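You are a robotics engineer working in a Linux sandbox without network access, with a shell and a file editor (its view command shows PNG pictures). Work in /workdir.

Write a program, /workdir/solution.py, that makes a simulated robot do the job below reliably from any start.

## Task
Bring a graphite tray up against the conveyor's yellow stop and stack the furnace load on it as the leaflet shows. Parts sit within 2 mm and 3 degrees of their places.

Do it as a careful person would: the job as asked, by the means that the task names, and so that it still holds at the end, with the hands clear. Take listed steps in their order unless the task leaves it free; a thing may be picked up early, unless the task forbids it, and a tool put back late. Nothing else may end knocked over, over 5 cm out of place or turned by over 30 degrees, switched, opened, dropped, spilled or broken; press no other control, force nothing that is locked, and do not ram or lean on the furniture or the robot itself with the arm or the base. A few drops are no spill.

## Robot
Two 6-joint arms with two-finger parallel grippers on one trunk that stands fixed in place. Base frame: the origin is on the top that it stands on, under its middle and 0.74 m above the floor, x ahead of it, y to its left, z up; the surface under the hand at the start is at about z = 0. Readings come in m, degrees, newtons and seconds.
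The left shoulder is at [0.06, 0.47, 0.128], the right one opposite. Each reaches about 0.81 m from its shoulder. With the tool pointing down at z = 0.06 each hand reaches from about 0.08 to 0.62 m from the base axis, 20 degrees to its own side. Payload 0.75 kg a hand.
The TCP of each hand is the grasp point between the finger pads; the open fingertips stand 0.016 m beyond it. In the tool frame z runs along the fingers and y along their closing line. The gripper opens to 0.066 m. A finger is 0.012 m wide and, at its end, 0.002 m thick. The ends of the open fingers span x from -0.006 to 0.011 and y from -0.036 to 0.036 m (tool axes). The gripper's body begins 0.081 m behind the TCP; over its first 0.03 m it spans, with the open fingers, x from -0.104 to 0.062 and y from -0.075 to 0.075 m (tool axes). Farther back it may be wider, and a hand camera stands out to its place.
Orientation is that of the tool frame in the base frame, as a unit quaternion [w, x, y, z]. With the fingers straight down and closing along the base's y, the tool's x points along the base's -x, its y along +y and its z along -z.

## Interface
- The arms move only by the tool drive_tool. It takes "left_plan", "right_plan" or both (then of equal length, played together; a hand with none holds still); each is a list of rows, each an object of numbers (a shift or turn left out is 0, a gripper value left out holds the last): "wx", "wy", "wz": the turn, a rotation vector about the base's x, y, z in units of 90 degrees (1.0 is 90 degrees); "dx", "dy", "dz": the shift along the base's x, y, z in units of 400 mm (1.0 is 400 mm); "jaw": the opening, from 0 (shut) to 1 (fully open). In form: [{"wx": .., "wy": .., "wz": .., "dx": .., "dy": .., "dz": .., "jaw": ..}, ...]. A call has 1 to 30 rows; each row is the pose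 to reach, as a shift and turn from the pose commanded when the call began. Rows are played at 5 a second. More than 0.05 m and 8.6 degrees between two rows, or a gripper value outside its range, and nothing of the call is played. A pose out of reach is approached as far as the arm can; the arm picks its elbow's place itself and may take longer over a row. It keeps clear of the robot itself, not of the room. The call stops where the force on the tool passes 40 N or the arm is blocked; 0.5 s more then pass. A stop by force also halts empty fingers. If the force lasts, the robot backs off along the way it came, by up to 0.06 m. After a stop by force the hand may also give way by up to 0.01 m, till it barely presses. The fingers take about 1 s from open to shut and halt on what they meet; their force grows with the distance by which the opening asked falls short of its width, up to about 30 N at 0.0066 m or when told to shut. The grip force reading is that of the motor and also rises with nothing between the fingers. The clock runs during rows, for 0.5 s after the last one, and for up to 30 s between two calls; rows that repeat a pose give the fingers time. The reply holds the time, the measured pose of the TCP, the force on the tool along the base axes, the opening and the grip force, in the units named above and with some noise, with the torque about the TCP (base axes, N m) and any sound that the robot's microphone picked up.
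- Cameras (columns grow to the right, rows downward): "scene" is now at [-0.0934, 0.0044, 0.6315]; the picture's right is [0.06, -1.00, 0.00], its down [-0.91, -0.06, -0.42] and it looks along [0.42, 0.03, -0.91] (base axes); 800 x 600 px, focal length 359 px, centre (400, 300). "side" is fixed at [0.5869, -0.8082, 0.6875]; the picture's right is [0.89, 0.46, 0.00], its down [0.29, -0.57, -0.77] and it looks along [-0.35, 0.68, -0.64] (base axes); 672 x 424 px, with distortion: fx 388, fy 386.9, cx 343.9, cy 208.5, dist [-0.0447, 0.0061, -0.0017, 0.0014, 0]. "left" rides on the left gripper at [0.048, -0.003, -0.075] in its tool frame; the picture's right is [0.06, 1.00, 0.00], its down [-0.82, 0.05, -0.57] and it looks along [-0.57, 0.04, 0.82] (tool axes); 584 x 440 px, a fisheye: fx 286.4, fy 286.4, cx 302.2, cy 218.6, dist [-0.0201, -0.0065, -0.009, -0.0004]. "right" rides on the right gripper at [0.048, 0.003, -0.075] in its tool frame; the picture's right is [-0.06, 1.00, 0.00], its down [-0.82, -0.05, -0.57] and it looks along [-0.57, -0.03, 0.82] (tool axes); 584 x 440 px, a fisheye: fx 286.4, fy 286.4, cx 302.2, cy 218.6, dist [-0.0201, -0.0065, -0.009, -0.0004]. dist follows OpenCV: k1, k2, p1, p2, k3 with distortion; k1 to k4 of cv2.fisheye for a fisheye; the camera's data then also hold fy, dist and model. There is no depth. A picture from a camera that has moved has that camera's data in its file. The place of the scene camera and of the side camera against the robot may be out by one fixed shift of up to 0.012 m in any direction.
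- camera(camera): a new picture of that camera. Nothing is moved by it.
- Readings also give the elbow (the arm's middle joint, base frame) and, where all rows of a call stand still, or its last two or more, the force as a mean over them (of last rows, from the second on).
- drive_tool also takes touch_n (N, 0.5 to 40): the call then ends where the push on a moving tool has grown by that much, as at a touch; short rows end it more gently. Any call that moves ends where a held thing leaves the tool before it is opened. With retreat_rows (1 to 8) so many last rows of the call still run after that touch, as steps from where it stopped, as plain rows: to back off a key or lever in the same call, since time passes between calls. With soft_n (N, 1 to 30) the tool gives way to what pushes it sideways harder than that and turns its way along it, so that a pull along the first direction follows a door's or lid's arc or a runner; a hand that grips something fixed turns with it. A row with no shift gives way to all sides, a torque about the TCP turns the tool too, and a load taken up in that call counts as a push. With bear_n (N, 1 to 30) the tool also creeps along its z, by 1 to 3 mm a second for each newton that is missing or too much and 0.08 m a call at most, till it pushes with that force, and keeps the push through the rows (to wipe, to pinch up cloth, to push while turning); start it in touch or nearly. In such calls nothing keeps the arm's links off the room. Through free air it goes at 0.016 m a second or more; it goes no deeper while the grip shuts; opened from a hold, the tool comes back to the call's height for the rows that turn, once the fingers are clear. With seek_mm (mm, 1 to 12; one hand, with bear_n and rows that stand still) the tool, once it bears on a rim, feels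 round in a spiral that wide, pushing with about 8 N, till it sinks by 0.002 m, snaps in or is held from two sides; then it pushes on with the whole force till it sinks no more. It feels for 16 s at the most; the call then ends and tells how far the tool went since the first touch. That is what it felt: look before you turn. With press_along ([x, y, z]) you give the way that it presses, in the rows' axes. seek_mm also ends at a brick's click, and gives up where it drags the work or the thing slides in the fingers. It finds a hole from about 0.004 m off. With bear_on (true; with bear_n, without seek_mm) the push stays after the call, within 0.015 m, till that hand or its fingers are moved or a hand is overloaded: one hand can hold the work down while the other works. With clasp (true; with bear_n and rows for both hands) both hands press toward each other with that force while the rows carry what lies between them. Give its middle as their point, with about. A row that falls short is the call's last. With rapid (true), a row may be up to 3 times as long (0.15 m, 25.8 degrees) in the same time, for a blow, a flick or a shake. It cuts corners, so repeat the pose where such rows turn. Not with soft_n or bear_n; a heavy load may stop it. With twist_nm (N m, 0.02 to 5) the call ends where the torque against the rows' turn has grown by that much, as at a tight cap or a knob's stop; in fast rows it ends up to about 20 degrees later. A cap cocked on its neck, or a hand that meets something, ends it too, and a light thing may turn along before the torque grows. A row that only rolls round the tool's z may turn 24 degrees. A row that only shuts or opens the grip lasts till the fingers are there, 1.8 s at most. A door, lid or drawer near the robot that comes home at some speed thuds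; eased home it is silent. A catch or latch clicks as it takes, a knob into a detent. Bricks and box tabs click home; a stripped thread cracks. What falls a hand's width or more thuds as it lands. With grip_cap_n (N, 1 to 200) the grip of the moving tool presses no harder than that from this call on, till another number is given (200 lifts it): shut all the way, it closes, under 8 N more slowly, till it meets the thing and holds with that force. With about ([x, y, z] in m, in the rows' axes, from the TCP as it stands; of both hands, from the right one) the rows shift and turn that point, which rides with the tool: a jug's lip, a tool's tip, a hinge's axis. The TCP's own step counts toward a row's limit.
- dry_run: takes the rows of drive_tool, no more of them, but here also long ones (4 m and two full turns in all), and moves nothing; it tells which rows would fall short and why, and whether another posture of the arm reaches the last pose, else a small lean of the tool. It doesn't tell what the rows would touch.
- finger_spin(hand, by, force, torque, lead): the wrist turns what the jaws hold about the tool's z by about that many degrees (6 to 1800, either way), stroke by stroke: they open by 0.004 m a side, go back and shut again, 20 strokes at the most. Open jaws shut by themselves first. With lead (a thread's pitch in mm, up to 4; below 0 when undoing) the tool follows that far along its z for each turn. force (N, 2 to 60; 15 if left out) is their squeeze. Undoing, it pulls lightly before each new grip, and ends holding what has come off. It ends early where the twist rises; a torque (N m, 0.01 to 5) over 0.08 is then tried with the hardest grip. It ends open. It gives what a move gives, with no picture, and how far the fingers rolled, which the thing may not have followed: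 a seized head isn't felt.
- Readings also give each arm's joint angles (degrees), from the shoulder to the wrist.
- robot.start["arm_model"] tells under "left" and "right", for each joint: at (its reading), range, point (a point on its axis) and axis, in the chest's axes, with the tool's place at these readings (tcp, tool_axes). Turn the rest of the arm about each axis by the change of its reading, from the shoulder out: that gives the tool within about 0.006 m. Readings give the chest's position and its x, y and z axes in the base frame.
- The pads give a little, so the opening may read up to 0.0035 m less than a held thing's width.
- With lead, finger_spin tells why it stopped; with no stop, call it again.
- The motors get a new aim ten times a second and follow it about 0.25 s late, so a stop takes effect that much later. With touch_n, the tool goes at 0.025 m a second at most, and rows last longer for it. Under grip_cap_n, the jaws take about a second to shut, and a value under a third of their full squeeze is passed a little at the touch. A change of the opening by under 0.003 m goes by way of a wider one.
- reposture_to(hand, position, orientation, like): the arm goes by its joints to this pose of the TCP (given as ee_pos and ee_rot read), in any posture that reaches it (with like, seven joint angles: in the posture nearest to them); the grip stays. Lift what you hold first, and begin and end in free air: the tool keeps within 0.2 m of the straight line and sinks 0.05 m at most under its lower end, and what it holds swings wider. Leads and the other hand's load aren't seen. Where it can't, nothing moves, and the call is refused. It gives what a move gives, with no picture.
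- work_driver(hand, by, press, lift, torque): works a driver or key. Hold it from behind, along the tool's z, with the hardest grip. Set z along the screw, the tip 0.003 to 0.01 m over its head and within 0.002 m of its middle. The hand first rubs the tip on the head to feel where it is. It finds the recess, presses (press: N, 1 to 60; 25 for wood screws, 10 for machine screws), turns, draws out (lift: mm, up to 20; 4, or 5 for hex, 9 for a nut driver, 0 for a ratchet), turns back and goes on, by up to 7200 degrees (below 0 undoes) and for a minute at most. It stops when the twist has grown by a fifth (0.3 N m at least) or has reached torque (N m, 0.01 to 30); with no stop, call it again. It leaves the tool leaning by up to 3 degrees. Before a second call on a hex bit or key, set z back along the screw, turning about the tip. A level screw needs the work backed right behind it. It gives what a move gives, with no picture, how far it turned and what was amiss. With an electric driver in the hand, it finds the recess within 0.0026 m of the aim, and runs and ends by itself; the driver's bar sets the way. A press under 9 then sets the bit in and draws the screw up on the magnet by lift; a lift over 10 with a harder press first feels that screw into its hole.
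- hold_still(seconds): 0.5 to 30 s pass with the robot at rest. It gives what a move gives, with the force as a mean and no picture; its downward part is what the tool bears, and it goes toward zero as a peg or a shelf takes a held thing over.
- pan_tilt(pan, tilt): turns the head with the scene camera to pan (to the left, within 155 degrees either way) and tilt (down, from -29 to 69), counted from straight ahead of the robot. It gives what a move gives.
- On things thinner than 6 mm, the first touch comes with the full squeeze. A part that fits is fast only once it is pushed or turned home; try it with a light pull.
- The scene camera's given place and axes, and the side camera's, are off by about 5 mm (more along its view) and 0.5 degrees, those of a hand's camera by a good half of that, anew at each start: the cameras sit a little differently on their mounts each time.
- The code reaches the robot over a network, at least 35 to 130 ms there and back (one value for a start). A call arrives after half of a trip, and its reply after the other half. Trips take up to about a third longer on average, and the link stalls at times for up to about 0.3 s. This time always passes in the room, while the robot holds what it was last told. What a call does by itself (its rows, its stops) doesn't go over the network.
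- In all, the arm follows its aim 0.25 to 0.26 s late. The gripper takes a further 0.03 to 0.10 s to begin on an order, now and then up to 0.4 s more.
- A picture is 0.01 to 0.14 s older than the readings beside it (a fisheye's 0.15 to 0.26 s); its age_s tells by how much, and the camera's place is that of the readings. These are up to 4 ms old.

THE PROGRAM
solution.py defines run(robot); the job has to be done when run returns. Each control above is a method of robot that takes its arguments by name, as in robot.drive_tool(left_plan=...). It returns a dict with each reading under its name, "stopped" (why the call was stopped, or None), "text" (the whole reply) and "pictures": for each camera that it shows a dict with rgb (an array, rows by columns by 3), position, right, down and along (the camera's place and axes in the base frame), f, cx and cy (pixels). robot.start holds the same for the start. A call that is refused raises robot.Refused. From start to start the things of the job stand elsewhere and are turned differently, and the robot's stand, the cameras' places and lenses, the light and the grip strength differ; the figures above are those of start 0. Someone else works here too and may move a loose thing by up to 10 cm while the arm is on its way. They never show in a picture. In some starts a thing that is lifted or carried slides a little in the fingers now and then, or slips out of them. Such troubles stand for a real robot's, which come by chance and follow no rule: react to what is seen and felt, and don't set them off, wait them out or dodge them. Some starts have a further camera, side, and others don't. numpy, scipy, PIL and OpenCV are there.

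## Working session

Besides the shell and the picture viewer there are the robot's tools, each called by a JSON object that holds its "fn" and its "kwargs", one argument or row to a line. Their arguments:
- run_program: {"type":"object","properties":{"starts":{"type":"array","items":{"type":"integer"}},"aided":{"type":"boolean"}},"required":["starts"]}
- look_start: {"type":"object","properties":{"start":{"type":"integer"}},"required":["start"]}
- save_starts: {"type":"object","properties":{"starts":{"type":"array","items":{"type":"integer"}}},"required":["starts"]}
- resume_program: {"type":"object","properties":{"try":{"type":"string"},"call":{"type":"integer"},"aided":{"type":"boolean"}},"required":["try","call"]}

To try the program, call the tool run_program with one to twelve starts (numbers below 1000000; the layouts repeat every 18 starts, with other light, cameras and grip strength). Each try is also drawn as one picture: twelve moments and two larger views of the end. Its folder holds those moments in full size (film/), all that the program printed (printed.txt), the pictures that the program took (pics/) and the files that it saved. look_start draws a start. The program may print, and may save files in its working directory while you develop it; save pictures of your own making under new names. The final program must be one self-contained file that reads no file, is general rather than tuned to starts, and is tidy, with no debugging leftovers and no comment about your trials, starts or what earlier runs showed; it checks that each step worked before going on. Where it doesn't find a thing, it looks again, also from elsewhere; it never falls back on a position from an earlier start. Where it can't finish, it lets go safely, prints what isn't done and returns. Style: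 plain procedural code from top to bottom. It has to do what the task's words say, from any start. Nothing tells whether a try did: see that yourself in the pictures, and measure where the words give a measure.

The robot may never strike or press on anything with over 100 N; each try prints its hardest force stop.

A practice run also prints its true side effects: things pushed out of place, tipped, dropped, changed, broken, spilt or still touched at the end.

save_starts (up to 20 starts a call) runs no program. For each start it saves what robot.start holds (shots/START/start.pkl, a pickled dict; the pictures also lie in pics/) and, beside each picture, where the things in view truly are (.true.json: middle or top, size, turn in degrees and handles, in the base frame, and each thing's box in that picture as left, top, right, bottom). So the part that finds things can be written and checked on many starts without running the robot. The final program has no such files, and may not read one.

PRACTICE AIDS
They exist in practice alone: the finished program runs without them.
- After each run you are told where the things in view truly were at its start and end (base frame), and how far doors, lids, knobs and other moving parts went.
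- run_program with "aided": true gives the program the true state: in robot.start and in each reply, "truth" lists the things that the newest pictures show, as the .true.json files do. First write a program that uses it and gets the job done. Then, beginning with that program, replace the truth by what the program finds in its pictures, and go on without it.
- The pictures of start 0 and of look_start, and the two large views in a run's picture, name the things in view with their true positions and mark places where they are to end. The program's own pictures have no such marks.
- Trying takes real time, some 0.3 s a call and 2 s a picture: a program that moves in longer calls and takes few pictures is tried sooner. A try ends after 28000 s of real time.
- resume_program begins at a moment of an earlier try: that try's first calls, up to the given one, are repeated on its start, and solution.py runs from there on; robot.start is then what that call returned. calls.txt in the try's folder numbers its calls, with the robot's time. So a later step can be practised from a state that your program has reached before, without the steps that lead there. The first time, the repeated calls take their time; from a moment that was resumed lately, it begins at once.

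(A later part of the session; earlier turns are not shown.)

```bash
cd /workdir; cat src/c_see.py
```

```text
# ---------------------------------------------------------------- pictures

def project(pic, points):
    """The pixels of points in the camera's frame."""
    lens, (x, y, z) = pic.lens, np.moveaxis(points, -1, 0)
    if pic.fisheye:
        off = np.hypot(x, y) + 1e-12
        angle = np.minimum(np.arctan2(off, z), 1.3)
        scale = angle * np.polyval(np.r_[lens["dist"][::-1], 1], angle ** 2) / off
    else:
        scale = 1 / np.maximum(z, 1e-6)
    return np.stack([lens["f"] * x * scale + lens["cx"], lens.get("fy", lens["f"]) * y * scale + lens["cy"]], -1)


def rays(pic, pixels):
    """The directions of pixels in the camera's frame."""
    lens = pic.lens
    flat = (np.asarray(pixels, float) - (lens["cx"], lens["cy"])) / (lens["f"], lens.get("fy", lens["f"]))
    off = norm(flat, axis=-1, keepdims=True) + 1e-12
    angle = off if pic.fisheye else np.arctan(off)
    for _ in range(5 * pic.fisheye):
        angle = off / np.polyval(np.r_[lens["dist"][::-1], 1], np.minimum(angle, 1.3) ** 2)
    return np.concatenate([flat / off * np.sin(angle), np.cos(angle)], -1)


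def look_up(image, pixels, outside):
    column, row = np.moveaxis(np.round(pixels).astype(int), -1, 0)
    inside = (column >= 0) & (column < image.shape[1]) & (row >= 0) & (row < image.shape[0])
    return np.where(inside, image[row * inside, column * inside], outside)


def pixels_of(pic, points):
    return project(pic, carry(inv(pic.pose), points))


def covered(pic, pose, solids, grow):
    """The pixels in which these solids show, from a camera at this pose."""
    rows, columns = pic.rgb.shape[:2]
    hit = cast(pose[:3, 3], pic.rays @ pose[:3, :3].T, solids, grow)[1] >= 0
    return cv2.resize(hit.reshape(rows // 4, columns // 4).astype(np.uint8), (columns, rows), interpolation=cv2.INTER_NEAREST) > 0


def develop(data, arm=None):
    """A picture with its camera's pose, a softened copy, and a colour class for each pixel."""
    pic = Record(rgb=np.asarray(data["rgb"]), lens=data, fisheye=data.get("model") == "fisheye", arm=arm, pose=camera_pose(data))
    rows, columns = pic.rgb.shape[:2]
    pic.rays = rays(pic, grid(np.arange(rows // 4), np.arange(columns // 4))[:, ::-1] * 4 + 1.5)
    pic.soft = cv2.GaussianBlur(pic.rgb.astype(np.float32), (0, 0), 0.6)
    red, green, blue = np.moveaxis(cv2.GaussianBlur(pic.soft, (0, 0), 0.8), -1, 0)
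    total = red + green + blue + 30
    greenness = (green - np.maximum(red, blue)) / total
    pic.classes = np.select([greenness > 0.04, (np.minimum(red, green) - blue) / total > 0.12,
                             ((blue - red) / total > 0.11) & (greenness < 0.02)], [GREEN, YELLOW, BLUE], GREY).astype(np.uint8)
    pic.inside = np.zeros((rows, columns), bool)
    pic.inside[5:-5, 5:-5] = True
    if arm:
        pic.joints, pic.opening = arm.joints, arm.opening
        pic.pose = tool_at(arm) @ arm.mount
        pic.inside &= np.hypot(*np.meshgrid(np.arange(columns) - data["cx"], np.arange(rows) - data["cy"])) < 279
        pic.classes[covered(pic, arm.mount, finger_solids(arm.opening), 3.5 * MM)] = UNSEEN
    pic.classes[~pic.inside] = UNSEEN
    return pic


def search(score, spread, rounds=8):
    """The best-scoring vector, sought by repeated sampling from a shrinking cloud."""
    random, best = np.random.default_rng(0), np.zeros(len(spread))
    for _ in range(rounds):
        trials = random.multivariate_normal(best, spread, 200)
        elite = trials[np.argsort(-score(trials))[:20]]
        best, spread = elite.mean(0), 0.7 * np.cov(elite.T) + 0.3 * spread
    return best


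def edge_peaks(pic, pixels, normals, dark, reach):
    """The four strongest edges (or dark lines) across each pixel: their offsets and strengths."""
    offsets = np.arange(-reach - 2, reach + 2.1, 0.5)
    profile = 0
    for along in (-1.2, 0, 1.2):
        spots = ((pixels + along * normals[:, ::-1] * (1, -1))[:, None] + offsets[:, None] * normals[:, None]).astype(np.float32)
        profile = profile + cv2.remap(pic.soft, spots[..., 0], spots[..., 1], cv2.INTER_CUBIC, borderMode=cv2.BORDER_REPLICATE) / 3
    light = profile.mean(2)
    jump = np.sqrt(((profile[:, 5:-3] - profile[:, 3:-5]) ** 2).mean(2))
    dent = 0.7 * np.minimum(light[:, 8:], light[:, :-8]) + 0.3 * np.maximum(light[:, 8:], light[:, :-8]) - light[:, 4:-4]
    response = np.where(dark[:, None], dent, jump)
    before, here, after = response[:, :-2], response[:, 1:-1], response[:, 2:]
    where = offsets[5:-5] + 0.25 * (before - after) / np.minimum(before - 2 * here + after, -1e-6)
    height = np.where((here > before) & (here >= after) & (here > 0), here, 0)
    best = np.argsort(-height, 1)[:, :4]
    height = np.take_along_axis(height, best, 1)
    return np.take_along_axis(where, best, 1), height ** 2 / (height ** 2 + 9) * np.sqrt(height / (height[:, :1] + 1e-6))


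def track(pic, bodies, poses_at, state, spread, scales):
    """Fits edge models to the picture. `poses_at(state)` puts each body in the camera's frame, the
    state is held to zero by `spread`, and edges are matched ever more narrowly by `scales` (pixels).
    Gives the state, the picture's information on it, and each body's matched and shown edge length."""
    def pixels_at(state, points):
        return project(pic, np.vstack([carry(pose, p) for pose, p in zip(poses_at(state), points)]))

    def across(state):
        return ((pixels_at(state, points) - pixels) * normals).sum(1)

    edges, points = np.vstack(bodies), [middles(body) for body in bodies]
    if not len(edges):
        return state, np.zeros_like(spread), np.zeros(len(bodies)), np.zeros(len(bodies))
    pixels = pixels_at(state, points)
    run = pixels_at(state, [body[:, 3:6] for body in bodies]) - pixels_at(state, [body[:, :3] for body in bodies])
    length = norm(run, axis=1) + 1e-9
    normals = run[:, ::-1] * (1, -1) / length[:, None]
    shown = edges[:, 7] * np.minimum(1, length / 3) * look_up(pic.inside, pixels, False)
    offsets, strengths = edge_peaks(pic, pixels, normals, edges[:, 6] > 0, max(3, round(2.2 * scales[0])))
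    slope = np.stack([across(state + nudge) / 1e-6 for nudge in 1e-6 * np.eye(len(state))], 1)
    prior = inv(spread)
    for scale in np.repeat(scales, 3):
        misses = offsets - across(state)[:, None]
        votes = strengths * np.exp(-0.5 * (misses / scale) ** 2)
        total = votes.sum(1)
        weight = shown * total / (total + 0.15) / max(0.6 * scale, 0.6) ** 2
        information = slope.T @ (slope * weight[:, None])
        pull = slope.T @ (weight * (votes * misses).sum(1) / (total + 1e-9))
        state = state + np.linalg.solve(information + prior, pull - prior @ state)
    matched = shown * (strengths * np.exp(-0.5 * (offsets - across(state)[:, None]) ** 2)).max(1)
    owner = np.repeat(np.arange(len(bodies)), [len(body) for body in bodies])
    return state, information, np.bincount(owner, matched, len(bodies)), np.bincount(owner, shown, len(bodies))


def in_sight(pic, camera, pose, edges, solids, farthest=0.42):
    """Those edges of a body that the camera can see past the fingers and the solids."""
    points = carry(pose, middles(edges))
    local = carry(inv(camera), points)
    keep = (edges[:, 7] > 0) & (norm(local, axis=1) < farthest) & (look_up(pic.classes, project(pic, local), UNSEEN) != UNSEEN)
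    keep[keep] = ~hidden(camera[:3, 3], points[keep], solids, -0.3 * MM)
    return edges[keep]


# ---------------------------------------------------------------- calibration against the conveyor
# One covariance, w.doubt, covers both arms (joint offsets, camera mount and base: 18 numbers each),
# both trays (6 each) and the conveyor's place on the table (3).

def arm_doubt():
    return np.r_[DEG * np.array([1.5, 0.5, 0.5, 4, 2.5, 4]), MM * np.array([2.5, 2.5, 4]), [0.4 * DEG] * 3,
                 MM * np.array([4, 4, 3]), DEG * np.array([0.3, 0.3, 0.3])]


def renew_doubt(w, first, sigmas):
    rows = slice(first, first + len(sigmas))
    w.doubt[rows, :] = w.doubt[:, rows] = 0
    w.doubt[rows, rows] = np.diag(np.square(sigmas))


def doubt_tray(w, tray, shift, turn, lift=0.05 * MM, lean=0.02 * DEG):
    renew_doubt(w, 36 + 6 * tray.index, [shift, shift, lift, lean, lean, turn])


def camera_link(w, arm, joints):
    """How the camera, its mount and the two trays move against the conveyor with each calibrated number."""
    link, first = np.zeros((24, 51)), 18 * arm.index
    frames = [arm.base @ f for f in chain(arm, joints + arm.offsets)]
    camera = frames[-1] @ arm.mount
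    axes = [(f[:3, axis], f[:3, 3]) for f, axis in zip(frames, JOINT_AXES)] + [(axis, arm.shoulder) for axis in np.eye(3)]
    axes.append((-w.conveyor[:3, 2], w.conveyor[:3, 3]))
    for column, (axis, point) in zip([first + i for i in (0, 1, 2, 3, 4, 5, 15, 16, 17)] + [50], axes):
        link[:6, column] = np.r_[np.cross(axis, camera[:3, 3] - point) @ camera[:3, :3], axis @ camera[:3, :3]]
    link[:3, first + 12:first + 15] = camera[:3, :3].T
    link[:6, first + 6:first + 12] = link[6:12, first + 6:first + 12] = np.eye(6)
    link[12:, 36:48] = np.eye(12)
    link[:3, 48:50] = -camera[:3, :3].T @ w.conveyor[:3, :2]
    return link


def correct(w, change):
    for arm, part in zip(w.arms, change[:36].reshape(2, 18)):
        arm.offsets = arm.offsets + part[:6]
        arm.mount = arm.mount @ twist(part[6:12])
        arm.base = frame(arm.shoulder) @ twist(part[12:]) @ frame(-arm.shoulder) @ arm.base
    shift = w.conveyor @ planar(change[48:]) @ inv(w.conveyor)
    w.conveyor = shift @ w.conveyor
    for tray in w.trays:
        tray.pose = shift @ tray.pose @ twist(change[36 + 6 * tray.index:][:6])
    for part in w.parts:
        if part.place:
            part.pose = part.place.tray.pose @ part.place.seat


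def align_colours(w, pic, camera, spread):
    """A rough correction of the camera's pose that lays the conveyor's colours over the picture's."""
    directions = pic.rays[::11] @ camera[:3, :3].T
    depth, which = cast(camera[:3, 3], directions, placed(w.conveyor, conveyor_solids()[:4]) + [box(-2, 2, -2, 2, -1, 0)])
    near = (depth < 0.5) & (look_up(pic.classes, project(pic, pic.rays[::11]), UNSEEN) != UNSEEN)
    points, which = camera[:3, 3] + directions[near] * depth[near, None], which[near]
    x, y, z = carry(inv(w.conveyor), points).T
    keep = (np.abs(x) < 0.15) & (y > -0.12) & (y < BELT_END) & (np.isin(which, (0, 3, 4)) | (z > RAIL_TOP - MM))
    agreement = np.array([(-2, 3, -2, -2, 1), (1, -2, -1, -1, 0.4), (1, -2, -1, -1, 0.4), (0.6, -2, 1, -1, 0.4), (-0.5, -2, -1, 1, 0.4)])
    return search(lambda trials: agreement[which[keep], look_up(
        pic.classes, project(pic, carry(inv(camera @ twist(trials)), points[keep])), UNSEEN)].sum(1), spread)


def fit_scene(w, pic):
    """Fits the conveyor, the trays and the fingers to a hand's picture and refines the calibration.
    Leaves in pic.trays the pose of each tray that was found, as the calibrated arm would reach it."""
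    arm = pic.arm
    camera, link = tool_at(arm, pic.joints) @ arm.mount, camera_link(w, arm, pic.joints)
    loaded = 4 if arm.holds and arm.holds.kind == "tray" else 1
    noise = np.repeat([0.35 * MM * loaded, 0.1 * DEG * loaded, 0.2 * MM, 0.1 * DEG] + [0.1 * MM, 0.04 * DEG] * 2, 3)
    spread = link @ w.doubt @ link.T + np.diag(noise ** 2)
    solids = obstacles(w) + (thing_solids(arm.holds) if arm.holds else [])
    fingers = finger_edges(pic.opening)[:0 if arm.holds else None]
    trays, state = list(w.trays), np.zeros(24)
    pic.pose, pic.trays, pic.fitted = camera, {}, False

    def poses_at(state):
        back = inv(camera @ twist(state[:6]))
        return ([back @ w.conveyor, inv(arm.mount @ twist(state[6:12]))]
                + [back @ tray.pose @ twist(state[12 + 6 * tray.index:][:6]) for tray in trays])

    if np.trace(spread[3:6, 3:6]) > DEG ** 2:
        state[:6] = align_colours(w, pic, camera, 1.5 * spread[:6, :6])
        state = spread[:, :6] @ np.linalg.solve(spread[:6, :6], state[:6])
    for scales in ([6, 4, 2.5], [3, 2, 1.3], [1.3, 0.9])[int(np.diag(spread)[np.arange(24) % 6 < 3].max() < (1.5 * MM) ** 2):]:
        here = camera @ twist(state[:6])
        poses = [here @ pose for pose in poses_at(state)]
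        eyes = [carry(inv(pose), here[:3, 3]) for pose in poses]
        bodies = [in_sight(pic, here, poses[0], conveyor_edges(eyes[0]), solids), fingers]
        bodies += [in_sight(pic, here, pose, tray_edges(eye), solids, 0.33) for pose, eye in zip(poses[2:], eyes[2:])]
        state, information, matched, shown = track(pic, bodies, poses_at, state, spread, scales)
        if scales[0] == 3:
            trays = [tray for tray, m, s in zip(trays, matched[2:], shown[2:]) if s > 20 and m > 0.35 * s]
    pic.matched, pic.shown = matched, shown
    if shown.sum() - shown[1] < 60 or matched.sum() - matched[1] < 0.55 * (shown.sum() - shown[1]):
        return
    gain = w.doubt @ link.T
    conveyor, _, *seen = poses_at(state)
    correct(w, gain @ np.linalg.solve(spread, state))
    w.doubt -= gain @ np.linalg.solve(np.eye(24) + information @ spread, information) @ gain.T
    w.doubt = (w.doubt + w.doubt.T) / 2
    pic.pose, pic.fitted = tool_at(arm, pic.joints) @ arm.mount, True
    pic.conveyor = pic.pose @ conveyor
    pic.trays = {tray.index: pic.pose @ pose for tray, pose, m, s in zip(trays, seen, matched[2:], shown[2:]) if s > 60 and m > 0.5 * s}


def photo(w, arm):
    pic = develop(w.robot.camera(camera=arm.name)["pictures"][arm.name], arm)
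    held_tray = arm.holds if arm.holds and arm.holds.kind == "tray" else None
    if held_tray:
        doubt_tray(w, held_tray, 2 * MM, DEG, 2 * MM, 1.5 * DEG)
    fit_scene(w, pic)
    if held_tray and held_tray.index in pic.trays:
        arm.grip = inv(tool_at(arm)) @ pic.trays[held_tray.index]
    take_reading(arm, arm.reading)
    return pic


def view_of(w, arm, point, span, turn=0.0, tilt=-15 * DEG):
    """Joint angles from which the hand's camera sees the point, as near as can be to this distance,
    this turn away from the arm's own heading and this tilt; and the cost of that view."""
    options = grid(DEG * np.arange(-150, 151, 15), DEG * np.arange(-30, 46, 7.5), span + np.array([-0.04, 0, 0.04, 0.09]))
    sight = np.array([TIP_X, 0, TIP_Z]) - arm.mount[:3, 3]
    poses = frame(point) @ pointing(heading_to(arm, point) + options[:, 0], options[:, 1])
    poses = poses @ frame(-arm.mount[:3, 3] - options[:, 2:] * sight / norm(sight))
    joints = joints_for(arm, poses)
    costs = 0.3 * strain(arm, joints) + np.abs(options - (turn, tilt, span)) @ (1 / (45 * DEG), 1 / (15 * DEG), 1 / 0.04)
    solids, points = obstacles(w) + [loose_parts_layer()], hand_points(FULL_OPENING)
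    around, screens = hoop(14 * MM, 0, 6) + point, room_solids(w)
    around = around[distance(around, screens) > 0]
    best, found = np.inf, None
    for i in np.argsort(costs):
        if costs[i] >= best:
            break
        cost = costs[i] + 1.5 * hidden((poses[i] @ arm.mount)[:3, 3], around, screens).sum()
        if cost < best and clearance(poses[i], points, solids) > 22 * MM:
            best, found = cost, joints[i]
    return best, found


def look_at(w, arms, point, span, turn=0.0, tilt=-15 * DEG):
    """A picture of the point by whichever of these arms has the better view, or None."""
    views = [view_of(w, arm, point, span, turn, tilt) + (arm,) for arm in arms]
    _, joints, arm = min(views, key=lambda view: view[0] + 1.5 * view[2].parked)
    if joints is None:
        return None
    go(w, arm, joints, None if arm.holds else FULL_OPENING)
    return photo(w, arm)


def sight_conveyor(pic):
    """The conveyor's rough pose: a yellow bar of the stop's size with green belt on one side."""
    cell = 4 * MM
    spots = grid(np.arange(-0.1, 0.8, cell), np.arange(-0.7, 0.7, cell), [STOP_TOP - 0.01])
    classes = look_up(pic.classes, pixels_of(pic, spots), UNSEEN)
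    count, blobs = cv2.connectedComponents((classes == YELLOW).reshape(round(0.9 / cell), -1).astype(np.uint8))
    across = np.linspace(-0.08, 0.08, 9)
    marks = [(YELLOW, grid(across, (-0.02, -0.012, -0.004), [STOP_TOP])), (YELLOW, grid(across, (STOP_BACK, 0), [0.058])),
             (GREEN, grid(across, (0.02, 0.03, 0.04), [BELT_TOP])),
             (GREY, grid((-0.097, 0.097), np.arange(0, 0.5, 0.02), [RAIL_TOP])),
             (BLUE, grid((-0.15, 0.15), np.arange(-0.05, 0.45, 0.02), [0]))]

    def agreement(poses):
        return sum((look_up(pic.classes, pixels_of(pic, carry(poses, points)), UNSEEN) == colour).mean(-1) for colour, points in marks)

    best, found = 3.0, None
    for blob in range(1, count):
        cells = spots[blobs.ravel() == blob, :2]
        if 100 < len(cells) < 2500:
            along = np.linalg.eigh(np.cov(cells.T))[1][:, 1]
            for side in (0, np.pi):
                guess = frame(np.r_[cells.mean(0), 0], (0, 0, np.arctan2(along[1], along[0]) + side)) @ frame((0, 0.02, 0))
                pose = guess @ planar(search(lambda trials: agreement(guess @ planar(trials)), np.diag([0.012, 0.02, 4 * DEG]) ** 2))
                if agreement(pose) > best:
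                    best, found = agreement(pose), pose
    return found


def find_conveyor(w):
    """Looks with the scene camera, and failing that with each hand from several places."""
    for arm, spot in [(None, None)] * 2 + list(product(w.arms, [(0.3, -0.1, 0), (0.3, 0.1, 0), (0.3, -0.3, 0), (0.3, 0.3, 0)])):
        if arm:
            joints = view_of(w, arm, spot, 0.38, tilt=0.0)[1]
            if joints is None:
                continue
            go(w, arm, joints)
        name = arm.name if arm else "scene"
        pose = sight_conveyor(develop(w.robot.camera(camera=name)["pictures"][name], arm))
        if pose is not None:
            w.conveyor, w.card = pose, pose @ frame((RAIL_OUT + 0.02, 0.19, 0))
            renew_doubt(w, 48, [15 * MM, 15 * MM, 2 * DEG])
            return
    raise Setback("the conveyor was not found")


def find_trays(w, pics):
    """Finds the trays that are not yet known as stretches of the belt that show no green."""
    stations = np.arange(0, BELT_END, 2 * MM)
    green, seen = np.zeros(len(stations)), np.zeros(len(stations))
    for pic in pics:
        spots = carry(w.conveyor, grid(np.linspace(-0.06, 0.06, 13), stations, [BELT_TOP + 3 * MM]))
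        classes = look_up(pic.classes, pixels_of(pic, spots), UNSEEN)
        weight = (classes != UNSEEN) * ((pic.pose[2, 3] - BELT_TOP) / norm(spots - pic.pose[:3, 3], axis=1)) ** 6
        green += (weight * (classes == GREEN)).reshape(13, -1).sum(0)
        seen += weight.reshape(13, -1).sum(0)
    green, known = green / (seen + 1e-9), seen > 0.3
    centres = stations[(stations > TRAY_Y - 4 * MM) & (stations < BELT_END - TRAY_Y)]
    off = np.abs(stations - centres[:, None])
    on, beside = (off < TRAY_Y) & known, (off > TRAY_Y) & (off < TRAY_Y + 14 * MM) & known
    scores = ((beside * green).sum(1) - (on * green).sum(1)) / 14 - (on.sum(1) < 90)
    for index in {0, 1} - {tray.index for tray in w.trays}:
        for tray in w.trays:
            scores[np.abs(centres - carry(inv(w.conveyor), tray.pose[:3, 3])[1]) < 2 * TRAY_Y - 6 * MM] = -1
        if scores.max() > 0.1:
            pose = w.conveyor @ frame((0, centres[np.argmax(scores)], BELT_TOP + TRAY_THICK))
            w.trays.append(Record(kind="tray", index=index, pose=pose, held=False))
            doubt_tray(w, w.trays[-1], 4 * MM, DEG)


def find_card(w, pics):
    """Locates the leaflet as a rectangle that is brighter in red than what is around it."""
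    slant = np.hypot(1, CARD_LEAN)
    outline = rectangle(0, CARD_TOP * slant, -CARD_HALF, CARD_HALF, 0, (14, 20))
    outward = np.cross(outline[:, 3:6] - outline[:, :3], (0, 0, 1))
    outward /= norm(outward, axis=1, keepdims=True)
    plane = spin(1, -np.arctan2(1, CARD_LEAN))
    strips = [np.vstack([carry(plane, middles(outline) + side * width * outward) for width in (0.005, 0.015, 0.035)]) for side in (-1, 1)]
    reds = [np.where((pic.classes == UNSEEN) | covered(pic, pic.pose, placed(w.conveyor, conveyor_solids()), 2 * MM),
                     np.nan, np.log(pic.soft[..., 0] + 10)) for pic in pics]
    guess = w.conveyor @ frame((RAIL_OUT + 0.08, 0.19, 0))

    def contrast(trials):
        total = 0
        for pic, red in zip(pics, reds):
            inner, outer = (look_up(red, pixels_of(pic, carry(guess @ planar(trials), strip)), np.nan) for strip in strips)
            total = total + np.nansum(np.clip(inner - outer, -0.5, 0.8), -1)
        return total

    found = search(contrast, np.diag([0.04, 0.06, 8 * DEG]) ** 2, 10)
    if contrast(found) > 30:
        w.card = guess @ planar(found)
    return contrast(found) > 30


def calibrate(w, arm, views):
    """Looks at the conveyor from several sides, then fits all those pictures again with what they taught."""
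    pics = []
    for _ in range(2):
        for along, span, turn, tilt in views:
            pics.append(look_at(w, [arm], carry(w.conveyor, (0, along, BELT_TOP + 0.02)), span, turn * DEG, tilt * DEG))
        pics = [pic for pic in pics if pic]
        for pic in pics:
            fit_scene(w, pic)
        find_trays(w, [pic for pic in pics if pic.fitted])
        if sum(pic.fitted for pic in pics) >= len(views) - 1:
            renew_doubt(w, 18 * arm.index, arm_doubt())
            for pic in pics:
                fit_scene(w, pic)
            return pics
        arm.offsets, arm.base = np.zeros(6), np.eye(4)
        renew_doubt(w, 18 * arm.index, arm_doubt())
        pics, views = [], [(along + 0.02, span + 0.04, -turn, tilt - 7) for along, span, turn, tilt in views]
    raise Setback(f"the {arm.name} arm could not be calibrated")


# ---------------------------------------------------------------- finding the parts

def fit_part(w, pic, kind, pose, sigmas, but=None):
    """Fits a part from a first guess, within these errors of x, y, z and lean. Gives its pose, the
    share of its edges that are in sight, and how well those match."""
    spread, state = np.diag(np.square(sigmas + sigmas[-1:])), np.zeros(5)
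    solids = [solid for solid in obstacles(w, but) if distance([pose[:3, 3]], [solid])[0] < 0.12]
    back, span = inv(pic.pose), norm(pose[:3, 3] - pic.pose[:3, 3])
    wide = np.clip(max(sigmas[:2]) / span * pic.lens["f"], 1.3, 5)

    def poses_at(state):
        return [back @ pose @ twist(np.r_[state, 0])]

    for scales in ([wide, (wide + 1.3) / 2, 1.3], [1.3, 0.9]):
        here = pic.pose @ poses_at(state)[0]
        edges = part_edges(kind, carry(inv(here), pic.pose[:3, 3]))
        body = in_sight(pic, pic.pose, here, edges, solids)
        state, _, matched, shown = track(pic, [body], poses_at, state, spread, scales)
    return Record(kind=kind, pose=pic.pose @ poses_at(state)[0], sight=len(body) / len(edges), span=span,
                  match=matched[0] / (shown[0] + 1e-9), evidence=matched[0] - 0.5 * shown[0])


def on_table(pic, pixels, height):
    directions = rays(pic, pixels) @ pic.pose[:3, :3].T
    return pic.pose[:3, 3] + directions * ((height - pic.pose[2, 3]) / np.minimum(directions[..., 2], -0.05))[..., None]


def match_outline(pic, evidence, kind, pose):
    """Slides a part's outline over the evidence (+1 not table, -1 table); gives the best pose and its score."""
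    centre = carry(pose, (0, 0, SHAPES[kind].steps[-1, 2] / 2))
    per_mm = pic.lens["f"] * MM / norm(centre - pic.pose[:3, 3])
    half, reach = int(30 * per_mm), int(20 * per_mm)
    corner = np.round(pixels_of(pic, centre)).astype(int) - half
    outline = np.zeros((2 * half + 1, 2 * half + 1), np.uint8)
    for radius, bottom, top in SHAPES[kind].steps:
        corners = pixels_of(pic, carry(pose, np.vstack([hoop(radius, z, 24) for z in (bottom, top)]))) - corner
        cv2.fillConvexPoly(outline, cv2.convexHull(np.round(corners * 8).astype(np.int32)), 1, shift=3)
    halo = cv2.dilate(outline, cv2.getStructuringElement(cv2.MORPH_ELLIPSE, (2 * int(5 * per_mm) + 1,) * 2)) - outline
    template = (outline / outline.sum() - halo / halo.sum()).astype(np.float32) / 2
    size = 2 * (half + reach) + 1
    window = cv2.warpAffine(evidence, np.c_[np.eye(2), reach - corner], (size, size))
    _, score, _, at = cv2.minMaxLoc(cv2.matchTemplate(window, template, cv2.TM_CCORR))
    moved = on_table(pic, pixels_of(pic, centre) + at - reach, centre[2])
    return frame(moved - centre) @ pose, score


def identify(w, pic, evidence, spot):
    """The kind of part that best explains a patch at this spot of the table, or None."""
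    fits = []
    for kind in SHAPES:
        pose, outline = match_outline(pic, evidence, kind, frame((spot[0], spot[1], 0)))
        if outline > 0.25:
            fits.append(fit_part(w, pic, kind, pose, [2 * MM, 2 * MM, MM, 0.2 * DEG]))
            fits[-1].outline = outline
    fits = [fit for fit in fits if fit.sight > 0.5 and fit.match > 0.5]
    return max(fits, key=lambda fit: fit.match + fit.outline, default=None)


def open_view(w, pic, points):
    """Which points of the table the picture shows well enough to find a part there."""
    reach = points - pic.pose[:3, 3]
    good = (norm(reach, axis=1) < 0.4) & (-reach[:, 2] > 0.6 * norm(reach, axis=1))
    for corner in hoop(15 * MM, 0, 4):
        good &= look_up(pic.classes, pixels_of(pic, points + corner), UNSEEN) != UNSEEN
    good[good] = ~hidden(pic.pose[:3, 3], points[good], room_solids(w))
    if pic.arm.holds:
        good[good] = ~hidden(pic.pose[:3, 3], points[good], thing_solids(pic.arm.holds), 8 * MM)
    return good


def note_parts(w, pic):
    """Brings the list of loose parts up to date with what the picture shows of the table."""
    loose = [part for part in w.parts if not part.held and not part.place and part.pose[2, 3] < 0.01]
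    centres = np.array([carry(part.pose, (0, 0, 0.01)) for part in loose]).reshape(-1, 3)
    doubted = [part for part, shown, centre in zip(loose, open_view(w, pic, centres), centres)
               if shown and norm(centre - pic.pose[:3, 3]) < max(0.25, part.span)]
    w.parts = [part for part in w.parts if not any(part is other for other in doubted)]
    things = [solid for part in w.parts for solid in thing_solids(part) if norm(part.pose[:3, 3] - pic.pose[:3, 3]) < 0.45]
    evidence = np.where(pic.classes == BLUE, -1, 1).astype(np.float32)
    evidence[(pic.classes == UNSEEN) | covered(pic, pic.pose, room_solids(w) + things, 1.5 * MM)] = 0
    cell = 3 * MM
    steps = np.arange(-110, 111) * cell
    spots = grid(pic.pose[0, 3] + steps, pic.pose[1, 3] + steps, [0.01])
    plan = look_up(evidence, pixels_of(pic, spots), 0).reshape(len(steps), -1).astype(np.float32)
    blob = cv2.GaussianBlur(plan, (0, 0), 3) - cv2.GaussianBlur(plan, (0, 0), 9)
    peaks = np.flatnonzero((blob > 0.35) & (blob == cv2.dilate(blob, np.ones((9, 9)))) & (cv2.GaussianBlur(plan, (0, 0), 3) > -0.2))
    peaks = peaks[open_view(w, pic, spots[peaks])]
    for spot in [part.pose[:3, 3] for part in doubted] + list(spots[peaks[np.argsort(-blob.ravel()[peaks])]]):
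        if any(norm(part.pose[:2, 3] - spot[:2]) < 20 * MM for part in w.parts if not part.held and part.pose[2, 3] < 0.01):
            continue
        fit = identify(w, pic, evidence, spot)
        if fit is None or any(norm(part.pose[:3, 3] - fit.pose[:3, 3]) < 19 * MM for part in w.parts):
            continue
        same = [part for part in doubted if norm(part.pose[:2, 3] - fit.pose[:2, 3]) < 10 * MM]
        part = same[0] if same else Record(span=np.inf, held=False, place=None, moves=0, failures=0)
        if fit.span < 1.3 * part.span or norm(part.pose[:2, 3] - fit.pose[:2, 3]) > 4 * MM:
            part.kind, part.pose, part.span = fit.kind, fit.pose, fit.span
        w.parts.append(part)


def seek_parts(w, centre, enough, span=0.28):
    """Looks over the table, outward from a centre, until enough is found or all has been seen."""
    cells = grid(np.arange(-0.02, 0.68, 0.02), np.arange(-0.58, 0.59, 0.02), [0.01])
    reach = np.min([norm(cells[:, :2] - arm.shoulder[:2], axis=1) for arm in w.arms], 0)
    cells = cells[(reach < 0.69) & (distance(cells, room_solids(w)) > 10 * MM)]
    while len(cells) and not enough():
        worth = np.exp(-norm(cells[:, :2] - centre[:2], axis=1) / 0.2)
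        target = np.argmax((norm(cells[:, None] - cells, axis=2) < 0.1) @ worth)
        pic = look_at(w, w.arms, cells[target], span)
        done = norm(cells - cells[target], axis=1) < 0.03
        if pic:
            note_parts(w, pic)
            done |= open_view(w, pic, cells)
        cells = cells[~done]
    return enough()
```

```bash
cd /workdir; cat src/d_job.py; cat hooks.py; cat exp2.py; cat mk.sh replay.py ed.py
```

```text
# ---------------------------------------------------------------- choosing grips

def cheapest(arm, poses, costs, points, solids, limit=np.inf):
    """Which of these tool poses costs least, with its strain and any tight squeeze on the way in."""
    ways = poses[:, None] @ frame(np.outer((0, 0.2, 0.55, 1), (0, 0, -HOVER)))
    costs = costs + strain(arm, joints_for(arm, ways[:, [0, -1]])).max(1)
    solids = [solid for solid in solids if distance(poses[::50, :3, 3], [solid]).min() < 0.2]
    order, found = np.argsort(costs), None
    for batch in np.split(order, np.arange(8, len(order), 48)):
        if costs[batch[0]] >= limit:
            break
        room = clearance(ways[batch], points, solids).min(1)
        total = np.where(room > 0.8 * MM, costs[batch] + (np.maximum(0, 6 * MM - room) / (2 * MM)) ** 2, np.inf)
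        if total.min() < limit:
            limit, found = total.min(), batch[np.argmin(total)]
    return (np.inf, None) if found is None else (limit, poses[found])


def gripping(kind, heading, tilt, roll=0.0, shift=0.0):
    """The tool's pose in a grip on a part that stands at the origin."""
    return raised(pointing(heading, tilt, roll), SHAPES[kind].tips) @ frame(np.multiply.outer(shift, (1, 0, 0)) - (TIP_X, 0, TIP_Z))


def plan_grip(w, arm, part, tilt_costs, limit=np.inf):
    """The best grip on a part, given what each tilt costs afterwards: its cost, pose and opening."""
    heading, tilt, roll, shift = grid(np.arange(24) * 15 * DEG, np.arange(len(TILTS)), (-10 * DEG, 0, 10 * DEG), (-2 * MM, 0, 2 * MM)).T
    tilt = tilt.astype(int)
    poses = frame(part.pose[:3, 3], turn_of(w.conveyor)) @ gripping(part.kind, heading, TILTS[tilt], roll, shift)
    costs = tilt_costs[tilt] + np.abs(TILTS[tilt]) / (20 * DEG) + np.abs(roll) / (5 * DEG) + np.abs(shift) / (2 * MM)
    solids, best = obstacles(w) + [box(-1, 1, -1, 1, -1, -2 * MM)], (np.inf, None, None)
    for play in (16 * MM, 11 * MM, 7 * MM):
        opening = SHAPES[part.kind].width + play
        cost, pose = cheapest(arm, poses, costs, hand_points(opening), solids, min(limit, best[0]))
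        if pose is not None:
            best = cost, pose, opening
    return best


def plan_release(w, arm, kind, grip, target):
    """The best tool pose in which to set a part down on the target with this grip, and its cost."""
    poses = target @ spin(2, np.arange(48) * 7.5 * DEG) @ inv(grip)
    solids = [solid for solid in obstacles(w) if distance([carry(target, (0, 0, -2 * MM))], [solid])[0] > 0]
    return cheapest(arm, poses, 0, hand_points(SHAPES[kind].width + 14 * MM), solids + [box(-1, 1, -1, 1, -1, -2 * MM)])


def release_costs(w, arm, kind, target):
    return np.array([plan_release(w, arm, kind, inv(gripping(kind, 0.0, tilt)), target)[0] for tilt in TILTS])


def best_grip(w, parts, tilt_costs, weights):
    """The cheapest of all grips on these parts by either arm: its cost, the arm and the part."""
    best = (np.inf, None, None)
    choices = [(weight + 0.5 * arm.parked, arm, part) for arm in w.arms for part, weight in zip(parts, weights)]
    for weight, arm, part in sorted(choices, key=lambda c: c[0] + 5 * norm(c[2].pose[:3, 3] - c[1].shoulder)):
        if norm(part.pose[:3, 3] - arm.shoulder) < 0.75:
            cost = weight + plan_grip(w, arm, part, tilt_costs[arm.index], best[0] - weight)[0]
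            if cost < best[0]:
                best = cost, arm, part
    return best


def free_spot(w, arm, taker):
    """A clear spot of the table where the arm can set its part down and the taker can fetch it."""
    spots = grid(np.arange(0.07, 0.5, 0.01), np.arange(-0.45, 0.3, 0.01), [0])
    room = distance(spots + (0, 0, 0.01), obstacles(w))
    reach = np.array([norm(spots[:, :2] - other.shoulder[:2], axis=1) for other in (arm, taker)])
    costs = np.maximum(0, 0.06 - room) / 0.01 + np.maximum(0, np.abs(reach - 0.38) - 0.1).sum(0) / 0.03
    costs += norm(spots[:, :2] - arm.holds.pose[:2, 3], axis=1)
    options = [(cost + plan_release(w, arm, arm.holds.kind, arm.grip, frame(spot))[0], tuple(spot))
               for cost, spot in zip(np.sort(costs)[:60:4], spots[np.argsort(costs)[:60:4]])]
    cost, spot = min(options)
    if np.isinf(cost):
        raise Setback("there is no free spot on the table")
    return frame(spot)


# ---------------------------------------------------------------- picking up and setting down

def backed_off(pose, by=HOVER):
    return pose @ frame((0, 0, -by))


def descend(w, arm, pose):
    """Comes in to this pose along the tool's axis."""
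    start = backed_off(pose, 0.7 * HOVER)
    settle(w, arm, joints_for(arm, start), MM, 2, pose[:3, 2])
    drive(w, arm, straight(arm, start, backed_off(pose, 2 * MM), 5 * MM))
    miss = tool_at(arm)[:3, 3] - pose[:3, 3]
    if norm(miss[:2]) > 4 * MM or miss[2] > 9 * MM:
        raise Setback(f"the {arm.name} hand did not get to its grip")
    if miss[2] > 1.5 * MM:
        dip(w, arm, miss[2] - 0.5 * MM)


def close_on(w, arm, thing, width):
    """Shuts the jaws, which bring the thing between them into line, and checks what they hold."""
    set_jaws(w, arm, 0)
    if not width - 5 * MM < arm.opening < width + 2 * MM:
        set_jaws(w, arm, max(arm.opening, width) + 10 * MM)
        raise Setback(f"the {arm.name} hand missed the {thing.kind}")
    grip = inv(tool_at(arm)) @ thing.pose
    pivot = frame((TIP_X, 0, TIP_Z))
    grip = pivot @ spin(0, -np.arcsin(grip[1, 2])) @ inv(pivot) @ grip
    grip[1, 3] = 0
    arm.holds, arm.grip, thing.held = thing, grip, True


def let_go(w, arm, opening):
    thing, arm.holds, arm.grip = arm.holds, None, None
    thing.held = False
    set_jaws(w, arm, opening)


def withdraw(w, arm):
    """Draws the hand straight back, edging away from anything that it or its load would graze."""
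    here, points, solids = tool_at(arm), moving_points(arm, arm.opening), obstacles(w)
    sides = frame(np.vstack([(0, 0, 0), hoop(4 * MM, 2 * MM, 8)])[:9 if arm.holds else 1]) @ here
    room = clearance(sides[:, None] @ frame(np.outer((0.2, 0.5, 0.75, 1), (0, 0, -HOVER))), points, solids).min(1)
    side = sides[np.argmax(np.minimum(room, 4 * MM))]
    drive(w, arm, np.vstack([straight(arm, here, side), straight(arm, side, backed_off(side))]))


def measure_grip(w, arm, pic):
    """Finds from a picture how the held part sits in the fingers."""
    part = arm.holds
    fit = fit_part(w, pic, part.kind, part.pose, [1.5 * MM, 1.5 * MM, 1.5 * MM, 2 * DEG])
    if fit.match > 0.45:
        arm.grip, part.pose = inv(tool_at(arm)) @ fit.pose, fit.pose
    return fit


def pick(w, arm, part, tilt_costs):
    """Picks a part up after a close look, for it may have been moved."""
    for looks in range(4):
        _, pose, opening = plan_grip(w, arm, part, tilt_costs)
        if pose is None:
            raise Setback(f"there is no grip on the {part.kind}")
        move = inv(tool_at(arm)) @ backed_off(pose)
        if looks and norm(move[:3, 3]) < 20 * MM and norm(turn_of(move)) < 8 * DEG:
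            break
        go(w, arm, joints_for(arm, backed_off(pose)), FULL_OPENING if not looks else None)
        arm.bias += 0.6 * (joints_for(arm, backed_off(pose)) - arm.joints)
        note_parts(w, photo(w, arm))
        if not any(part is other for other in w.parts):
            raise Setback(f"the {part.kind} is no longer where it was")
    set_jaws(w, arm, opening)
    descend(w, arm, pose)
    close_on(w, arm, part, SHAPES[part.kind].width)
    withdraw(w, arm)
    measure_grip(w, arm, photo(w, arm))


def lower_onto(w, arm, target, gap, tolerance):
    """Lines the held thing up this far above its target and lowers it. Gives how high it stays."""
    goal = joints_for(arm, raised(target, gap) @ inv(arm.grip))
    settle(w, arm, dipped(arm, goal, -5 * MM), tolerance, 5)
    dip(w, arm, arm.holds.pose[2, 3] - target[2, 3] + 4 * MM)
    return arm.holds.pose[2, 3] - target[2, 3]


def carry_over(w, arm, target):
    """Brings the held part above the target. Gives the turn about the upright that suits the hand."""
    pose = plan_release(w, arm, arm.holds.kind, arm.grip, target)[1]
    if pose is None:
        raise Setback(f"the {arm.holds.kind} cannot be set down as it is held")
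    goal = joints_for(arm, raised(pose, 35 * MM))
    go(w, arm, goal)
    arm.bias += 0.6 * (goal - arm.joints)
    return inv(target) @ pose @ arm.grip


def put_aside(w, arm, taker):
    part, spot = arm.holds, free_spot(w, arm, taker)
    turn = carry_over(w, arm, spot)
    measure_grip(w, arm, photo(w, arm))
    lower_onto(w, arm, spot @ turn, 0, 2 * MM)
    relax(w, arm)
    let_go(w, arm, SHAPES[part.kind].width + 14 * MM)
    part.pose, part.span, part.moves = frame(np.r_[part.pose[:2, 3], 0]), 0.3, part.moves + 1
    withdraw(w, arm)


def seat(w, arm, place):
    """Sets the held part into its pocket or seat."""
    part, tray = arm.holds, place.tray
    turn = carry_over(w, arm, tray.pose @ place.seat)
    for _ in range(5):
        doubt_tray(w, tray, 0.7 * MM, 0.2 * DEG)
        pic = photo(w, arm)
        measure_grip(w, arm, pic)
        target = pic.trays.get(tray.index, tray.pose) @ place.seat @ turn
        if lower_onto(w, arm, target, RECESS, 0.35 * MM) < RECESS / 2:
            break
        dip(w, arm, -20 * MM)
    relax(w, arm)
    let_go(w, arm, SHAPES[part.kind].width + 14 * MM)
    part.place, place.part = place, part
    withdraw(w, arm)
    check_seated(w, photo(w, arm), place)


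def check_seated(w, pic, place):
    target = pic.trays.get(place.tray.index, place.tray.pose) @ place.seat
    fit = fit_part(w, pic, place.kind, target, [MM, MM, 1.5 * MM, 3 * DEG], place.part)
    fit.error = inv(target) @ fit.pose
    return fit


def fill(w, place):
    """Takes a part to the place, or to where the arm that reaches the place can fetch it."""
    parts = [part for part in w.parts if part.kind == place.kind and not part.place]
    costs = [release_costs(w, arm, place.kind, place.tray.pose @ place.seat) for arm in w.arms]
    taker = min(w.arms, key=lambda arm: costs[arm.index].min())
    anywhere = [0 * TILTS, 0 * TILTS]
    direct, arm, part = best_grip(w, parts, costs, [2 * part.failures for part in parts])
    relayed, giver, other = best_grip(w, parts, anywhere, [2 * part.failures + 3 * part.moves for part in parts])
    if direct < relayed + costs[taker.index].min() + 3:
        pick(w, arm, part, costs[arm.index])
        seat(w, arm, place)
    elif giver:
        pick(w, giver, other, 0 * TILTS)
        put_aside(w, giver, taker)
    else:
        raise Setback(f"no {place.kind} can be gripped")


# ---------------------------------------------------------------- the trays

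def take_tray(w, arm, tray):
    """Grips a tray across the middle of its handle."""
    grip = raised(pointing(-90 * DEG, 0.0), 6 * MM) @ frame((-TIP_X, 0, -TIP_Z))
    go(w, arm, joints_for(arm, backed_off(tray.pose @ grip)), FULL_OPENING)
    doubt_tray(w, tray, 3 * MM, DEG)
    pic = photo(w, arm)
    if tray.index not in pic.trays:
        raise Setback("the tray is no longer where it was")
    set_jaws(w, arm, 2 * HANDLE_X + 18 * MM)
    descend(w, arm, pic.trays[tray.index] @ grip)
    close_on(w, arm, tray, 2 * HANDLE_X)


def hoist(w, arm, height):
    """Lifts the held tray straight up, learning on the way how far its weight bends the arm."""
    start = tool_at(arm)
    for lift in (20 * MM, height):
        goal = joints_for(arm, raised(start, lift))
        drive(w, arm, np.vstack([straight(arm, tool_at(arm), tool_at(arm, goal), 4 * MM), goal]))
        arm.bias += 0.8 * (goal - arm.joints)


def bring_to_stop(w, arm, tray):
    take_tray(w, arm, tray)
    hoist(w, arm, 25 * MM)
    photo(w, arm)
    target = w.conveyor @ frame((0, TRAY_Y + 4 * MM, BELT_TOP + TRAY_THICK))
    above = raised(target, 25 * MM) @ frame((0, 6 * MM, 0)) @ inv(arm.grip)
    drive(w, arm, straight(arm, tool_at(arm), above))
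    arm.bias += 0.6 * (joints_for(arm, above) - arm.joints)
    pic = photo(w, arm)
    target = pic.conveyor @ inv(w.conveyor) @ target
    lower_onto(w, arm, target, 0, 0.5 * MM)
    photo(w, arm)
    here = tool_at(arm)
    drive(w, arm, straight(arm, here, frame(-12 * MM * w.conveyor[:3, 1]) @ here, 2 * MM))
    photo(w, arm)
    relax(w, arm)
    let_go(w, arm, 2 * HANDLE_X + 24 * MM)
    withdraw(w, arm)
    doubt_tray(w, tray, 2 * MM, DEG, 2 * MM, DEG)
    photo(w, arm)


# ---------------------------------------------------------------- the job

def new_world(robot):
    start = robot.start
    w = Record(robot=robot, arms=[new_arm(start, "left", 0), new_arm(start, "right", 1)], trays=[], parts=[], reserved=[],
               conveyor=frame((0, 0, -1)), card=frame((0, 0, -1)), doubt=np.eye(51) * 1e-10)
    mast = hull(np.vstack([hoop(0.035, 0, 8) + end for end in ((0, 0, 0.1), (-0.12, 0, 0.6))]))
    w.fixtures = [box(LIMIT_AHEAD, 2, -2, 2, 0, 2), box(-2, 2, LIMIT_LEFT, 2, 0.06, 2), drum(0.055, 0, 0.06), drum(0.042, 0, 0.14), mast]
    for arm in w.arms:
        w.fixtures += placed(frame(arm.shoulder * (1, 1, 0)), [drum(0.105, 0, 0.02), drum(0.075, 0, 0.18)])
        renew_doubt(w, 18 * arm.index, arm_doubt())
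    return w


def get_bearings(w):
    left, right = w.arms
    for arm in w.arms:
        park(w, arm)
    find_conveyor(w)
    pics = calibrate(w, left, [(0.04, 0.28, 0, -7), (0.06, 0.21, 50, -7), (0.08, 0.21, -40, 7), (0.3, 0.24, 30, -22), (0.5, 0.24, -60, -15)])
    pics += calibrate(w, right, [(0.04, 0.28, 0, -7), (0.06, 0.21, -50, -7), (0.08, 0.21, 40, 7), (0.0, 0.19, 90, -15)])
    for arm in (right, left):
        pics.append(look_at(w, [arm], carry(w.card, (0.03, 0, 0.1)), 0.3, -heading_to(arm, w.card[:3, 3]), 22 * DEG))
        if find_card(w, [pic for pic in pics if pic and pic.fitted]):
            break


def places_on(tray, kind):
    return [Record(kind=kind, tray=tray, seat=frame(xy + (-RECESS,)), part=None) for xy in (SEATS if kind == "post" else POCKETS)]
"""Development prints, patched over the program's functions."""
import numpy as np, time
np.set_printoptions(suppress=True,precision=2,linewidth=200)
def install(M,robot):
    def wrap(name,after,before=None):
        f=getattr(M,name,None)
        if f is None: return
        def g(*a,**k):
            if before: before(*a,**k)
            r=f(*a,**k)
            if after: after(r,*a,**k)
            return r
        setattr(M,name,g)
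    def P(*a): print(f'[{robot.n} {robot.t:.0f}s]',*a,flush=True)
    M.P=P; D=np.degrees; mm=lambda p:p[:3,3]*1000
    def truth(name,near):
        c=[t for t in (robot.truth or {}).get('things',[]) if name in t['name']] if isinstance(robot.truth,dict) else [t for t in (robot.truth or []) if name in t['name']]
        if not c: return None
        t=min(c,key=lambda t:np.hypot(*(np.array(t['centre'][:2])-near[:2])))
        return (t['centre'],t['tilt'],t['yaw']) if np.hypot(*(np.array(t['centre'][:2])-near[:2]))<0.03 else None
    M.truth=truth
    def ph(pic,w,arm):
        pic.n=robot.n
        P('photo',arm.name,pic.fitted,pic.matched/(pic.shown+1e-9),pic.shown.astype(int),{k:(mm(M.inv(w.conveyor)@v),D(M.turn_of(M.inv(w.conveyor)@v))) for k,v in pic.trays.items()}.__repr__().replace('array',''), ('conv',mm(M.inv(w.conveyor)@pic.conveyor),D(M.turn_of(M.inv(w.conveyor)@pic.conveyor))).__repr__().replace('array','') if pic.fitted and arm.holds and arm.holds.kind=='tray' else '')
    wrap('photo',ph)
    def cal(r,w,arm,v): P('CAL',arm.name,D(arm.offsets),'mount',mm(arm.mount),'base',(M.carry(arm.base,arm.shoulder)-arm.shoulder)*1000,D(M.turn_of(arm.base)))
    wrap('calibrate',cal)
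    wrap('find_conveyor',lambda r,w:P('conveyor',mm(w.conveyor),D(M.turn_of(w.conveyor))))
    wrap('find_card',lambda r,w,p:P('card',r,mm(w.card),D(M.turn_of(w.card))))
    wrap('note_parts',lambda r,w,p:P('parts',''.join(sorted(q.kind[0] for q in w.parts))))
    def tv(r,w,arm,goal,o=None): P('travel',arm.name,mm(M.tool_at(arm,goal)),'q',D(goal).round(),'miss',D(arm.joints-goal))
    wrap('travel',tv)
    n0=[0]
    def st0(*a,**k): n0[0]=robot.n
    def st(r,w,arm,goal,*a,**k): P('settle',r,robot.n-n0[0],'miss',mm(M.tool_at(arm))-mm(M.tool_at(arm,goal)),'bias',D(arm.bias))
    wrap('settle',st,st0)
    wrap('descend',lambda r,w,arm,pose:P('descend miss',mm(M.tool_at(arm))-mm(pose),D(M.turn_of(M.tool_at(arm)@M.inv(pose)))))
    wrap('close_on',lambda r,w,arm,t,width:P('CLOSED',t.kind,round(arm.opening*1000,1),arm.reading[arm.name+'_finger_force'],'grip',mm(arm.grip),arm.grip[:3,2]))
    wrap('pick',None,lambda w,arm,part,tc:P('PICK',arm.name,part.kind,mm(part.pose),M.truth(part.kind,part.pose[:3,3])))
    def mg(r,w,arm,pic):
        g=M.inv(M.tool_at(arm))@r.pose
        P('inhand',r.kind,f'sight {r.sight:.2f} match {r.match:.2f}',mm(g),D(g[:2,2]))
    wrap('measure_grip',mg)
    def lo(r,w,arm,target,*a):
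        e=M.inv(target)@arm.holds.pose
        P('LOWERED',arm.holds.kind,mm(arm.holds.pose)-mm(target),'lean',D(arm.holds.pose[:2,2]),'F',arm.reading[arm.name+'_ft_force'])
    wrap('lower_onto',lo)
    def cs(r,w,pic,place):
        P('SEATED?',place.kind,mm(place.seat)[:2],f'sight {r.sight:.2f} match {r.match:.2f}',mm(r.error),D(r.error[:2,2]),M.truth(place.kind,r.pose[:3,3]))
    wrap('check_seated',cs)
    wrap('hoist',lambda r,w,arm,h:P('hoisted',mm(arm.holds.pose),D(M.turn_of(arm.holds.pose)),'bias',D(arm.bias)))
    wrap('bring_to_stop',lambda r,w,arm,t:P('AT STOP',mm(M.inv(w.conveyor)@t.pose),D(M.turn_of(M.inv(w.conveyor)@t.pose)),M.truth('tray',t.pose[:3,3])))
    wrap('put_aside',lambda r,w,arm,t:P('ASIDE'))
import numpy as np
def job(M,robot):
    w=M.new_world(robot)
    M.get_bearings(w)
    M.seek_parts(w,w.conveyor[:3,3]+(0,-.1,0),lambda:len(w.parts)>=16)
    lower,upper=sorted(w.trays,key=lambda t:t.pose[1,3])
    M.bring_to_stop(w,w.arms[0],lower)
    for kind in ('ring','post'):
        for place in M.places_on(lower,kind):
            for _ in range(4):
                if place.part: break
                try: M.fill(w,place)
                except M.Setback as e:
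                    M.P('SETBACK',e)
                    for arm in w.arms:
                        if arm.holds: M.P(arm.reading['text'][-400:]); return
                        if M.tool_at(arm)[2,3]<0.06: M.withdraw(w,arm)
    for arm in w.arms: M.park(w,arm)
    M.P('DONE')
# usage: mk.sh experiment.py  -> solution.py that runs a frozen copy of main.py with logging
cd /workdir; sh build.sh; n=$(date +%H%M%S); mkdir -p frozen/$n; cp main.py hooks.py dbg.py frozen/$n/; cp $1 frozen/$n/exp.py
cat > solution.py <<EOT
import os; os.environ['OMP_NUM_THREADS']='1'; os.environ['OPENBLAS_NUM_THREADS']='1'
import sys, traceback; sys.path.insert(0,'/workdir/frozen/$n')
import main, hooks, dbg, exp, cv2
cv2.setNumThreads(1)
def run(robot):
    r=dbg.Tap(robot); out=sys.stdout; sys.stdout=open('log.txt','w'); hooks.install(main,r)
    try: exp.job(main,r)
    except Exception: traceback.print_exc(file=sys.stdout)
    sys.stdout.close(); sys.stdout=out
    print(''.join(l[:150] for l in open('log.txt').readlines()[-2:]))
EOT
import os; os.environ['OMP_NUM_THREADS']='1'; os.environ['OPENBLAS_NUM_THREADS']='1'
import sys, importlib; sys.path.insert(0,'/workdir')
import main, hooks, dbg
r=dbg.Replay(sys.argv[1]); hooks.install(main,r)
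try: importlib.import_module(sys.argv[2]).job(main,r)
except dbg.End as e: print('END',e)
def sub(f,a,b,n=1):
    f='/workdir/src/'+f if '/' not in f else f
    s=open(f).read(); assert a in s,(f,a); assert n==0 or s.count(a)==n,(s.count(a),a); open(f,'w').write(s.replace(a,b))
```

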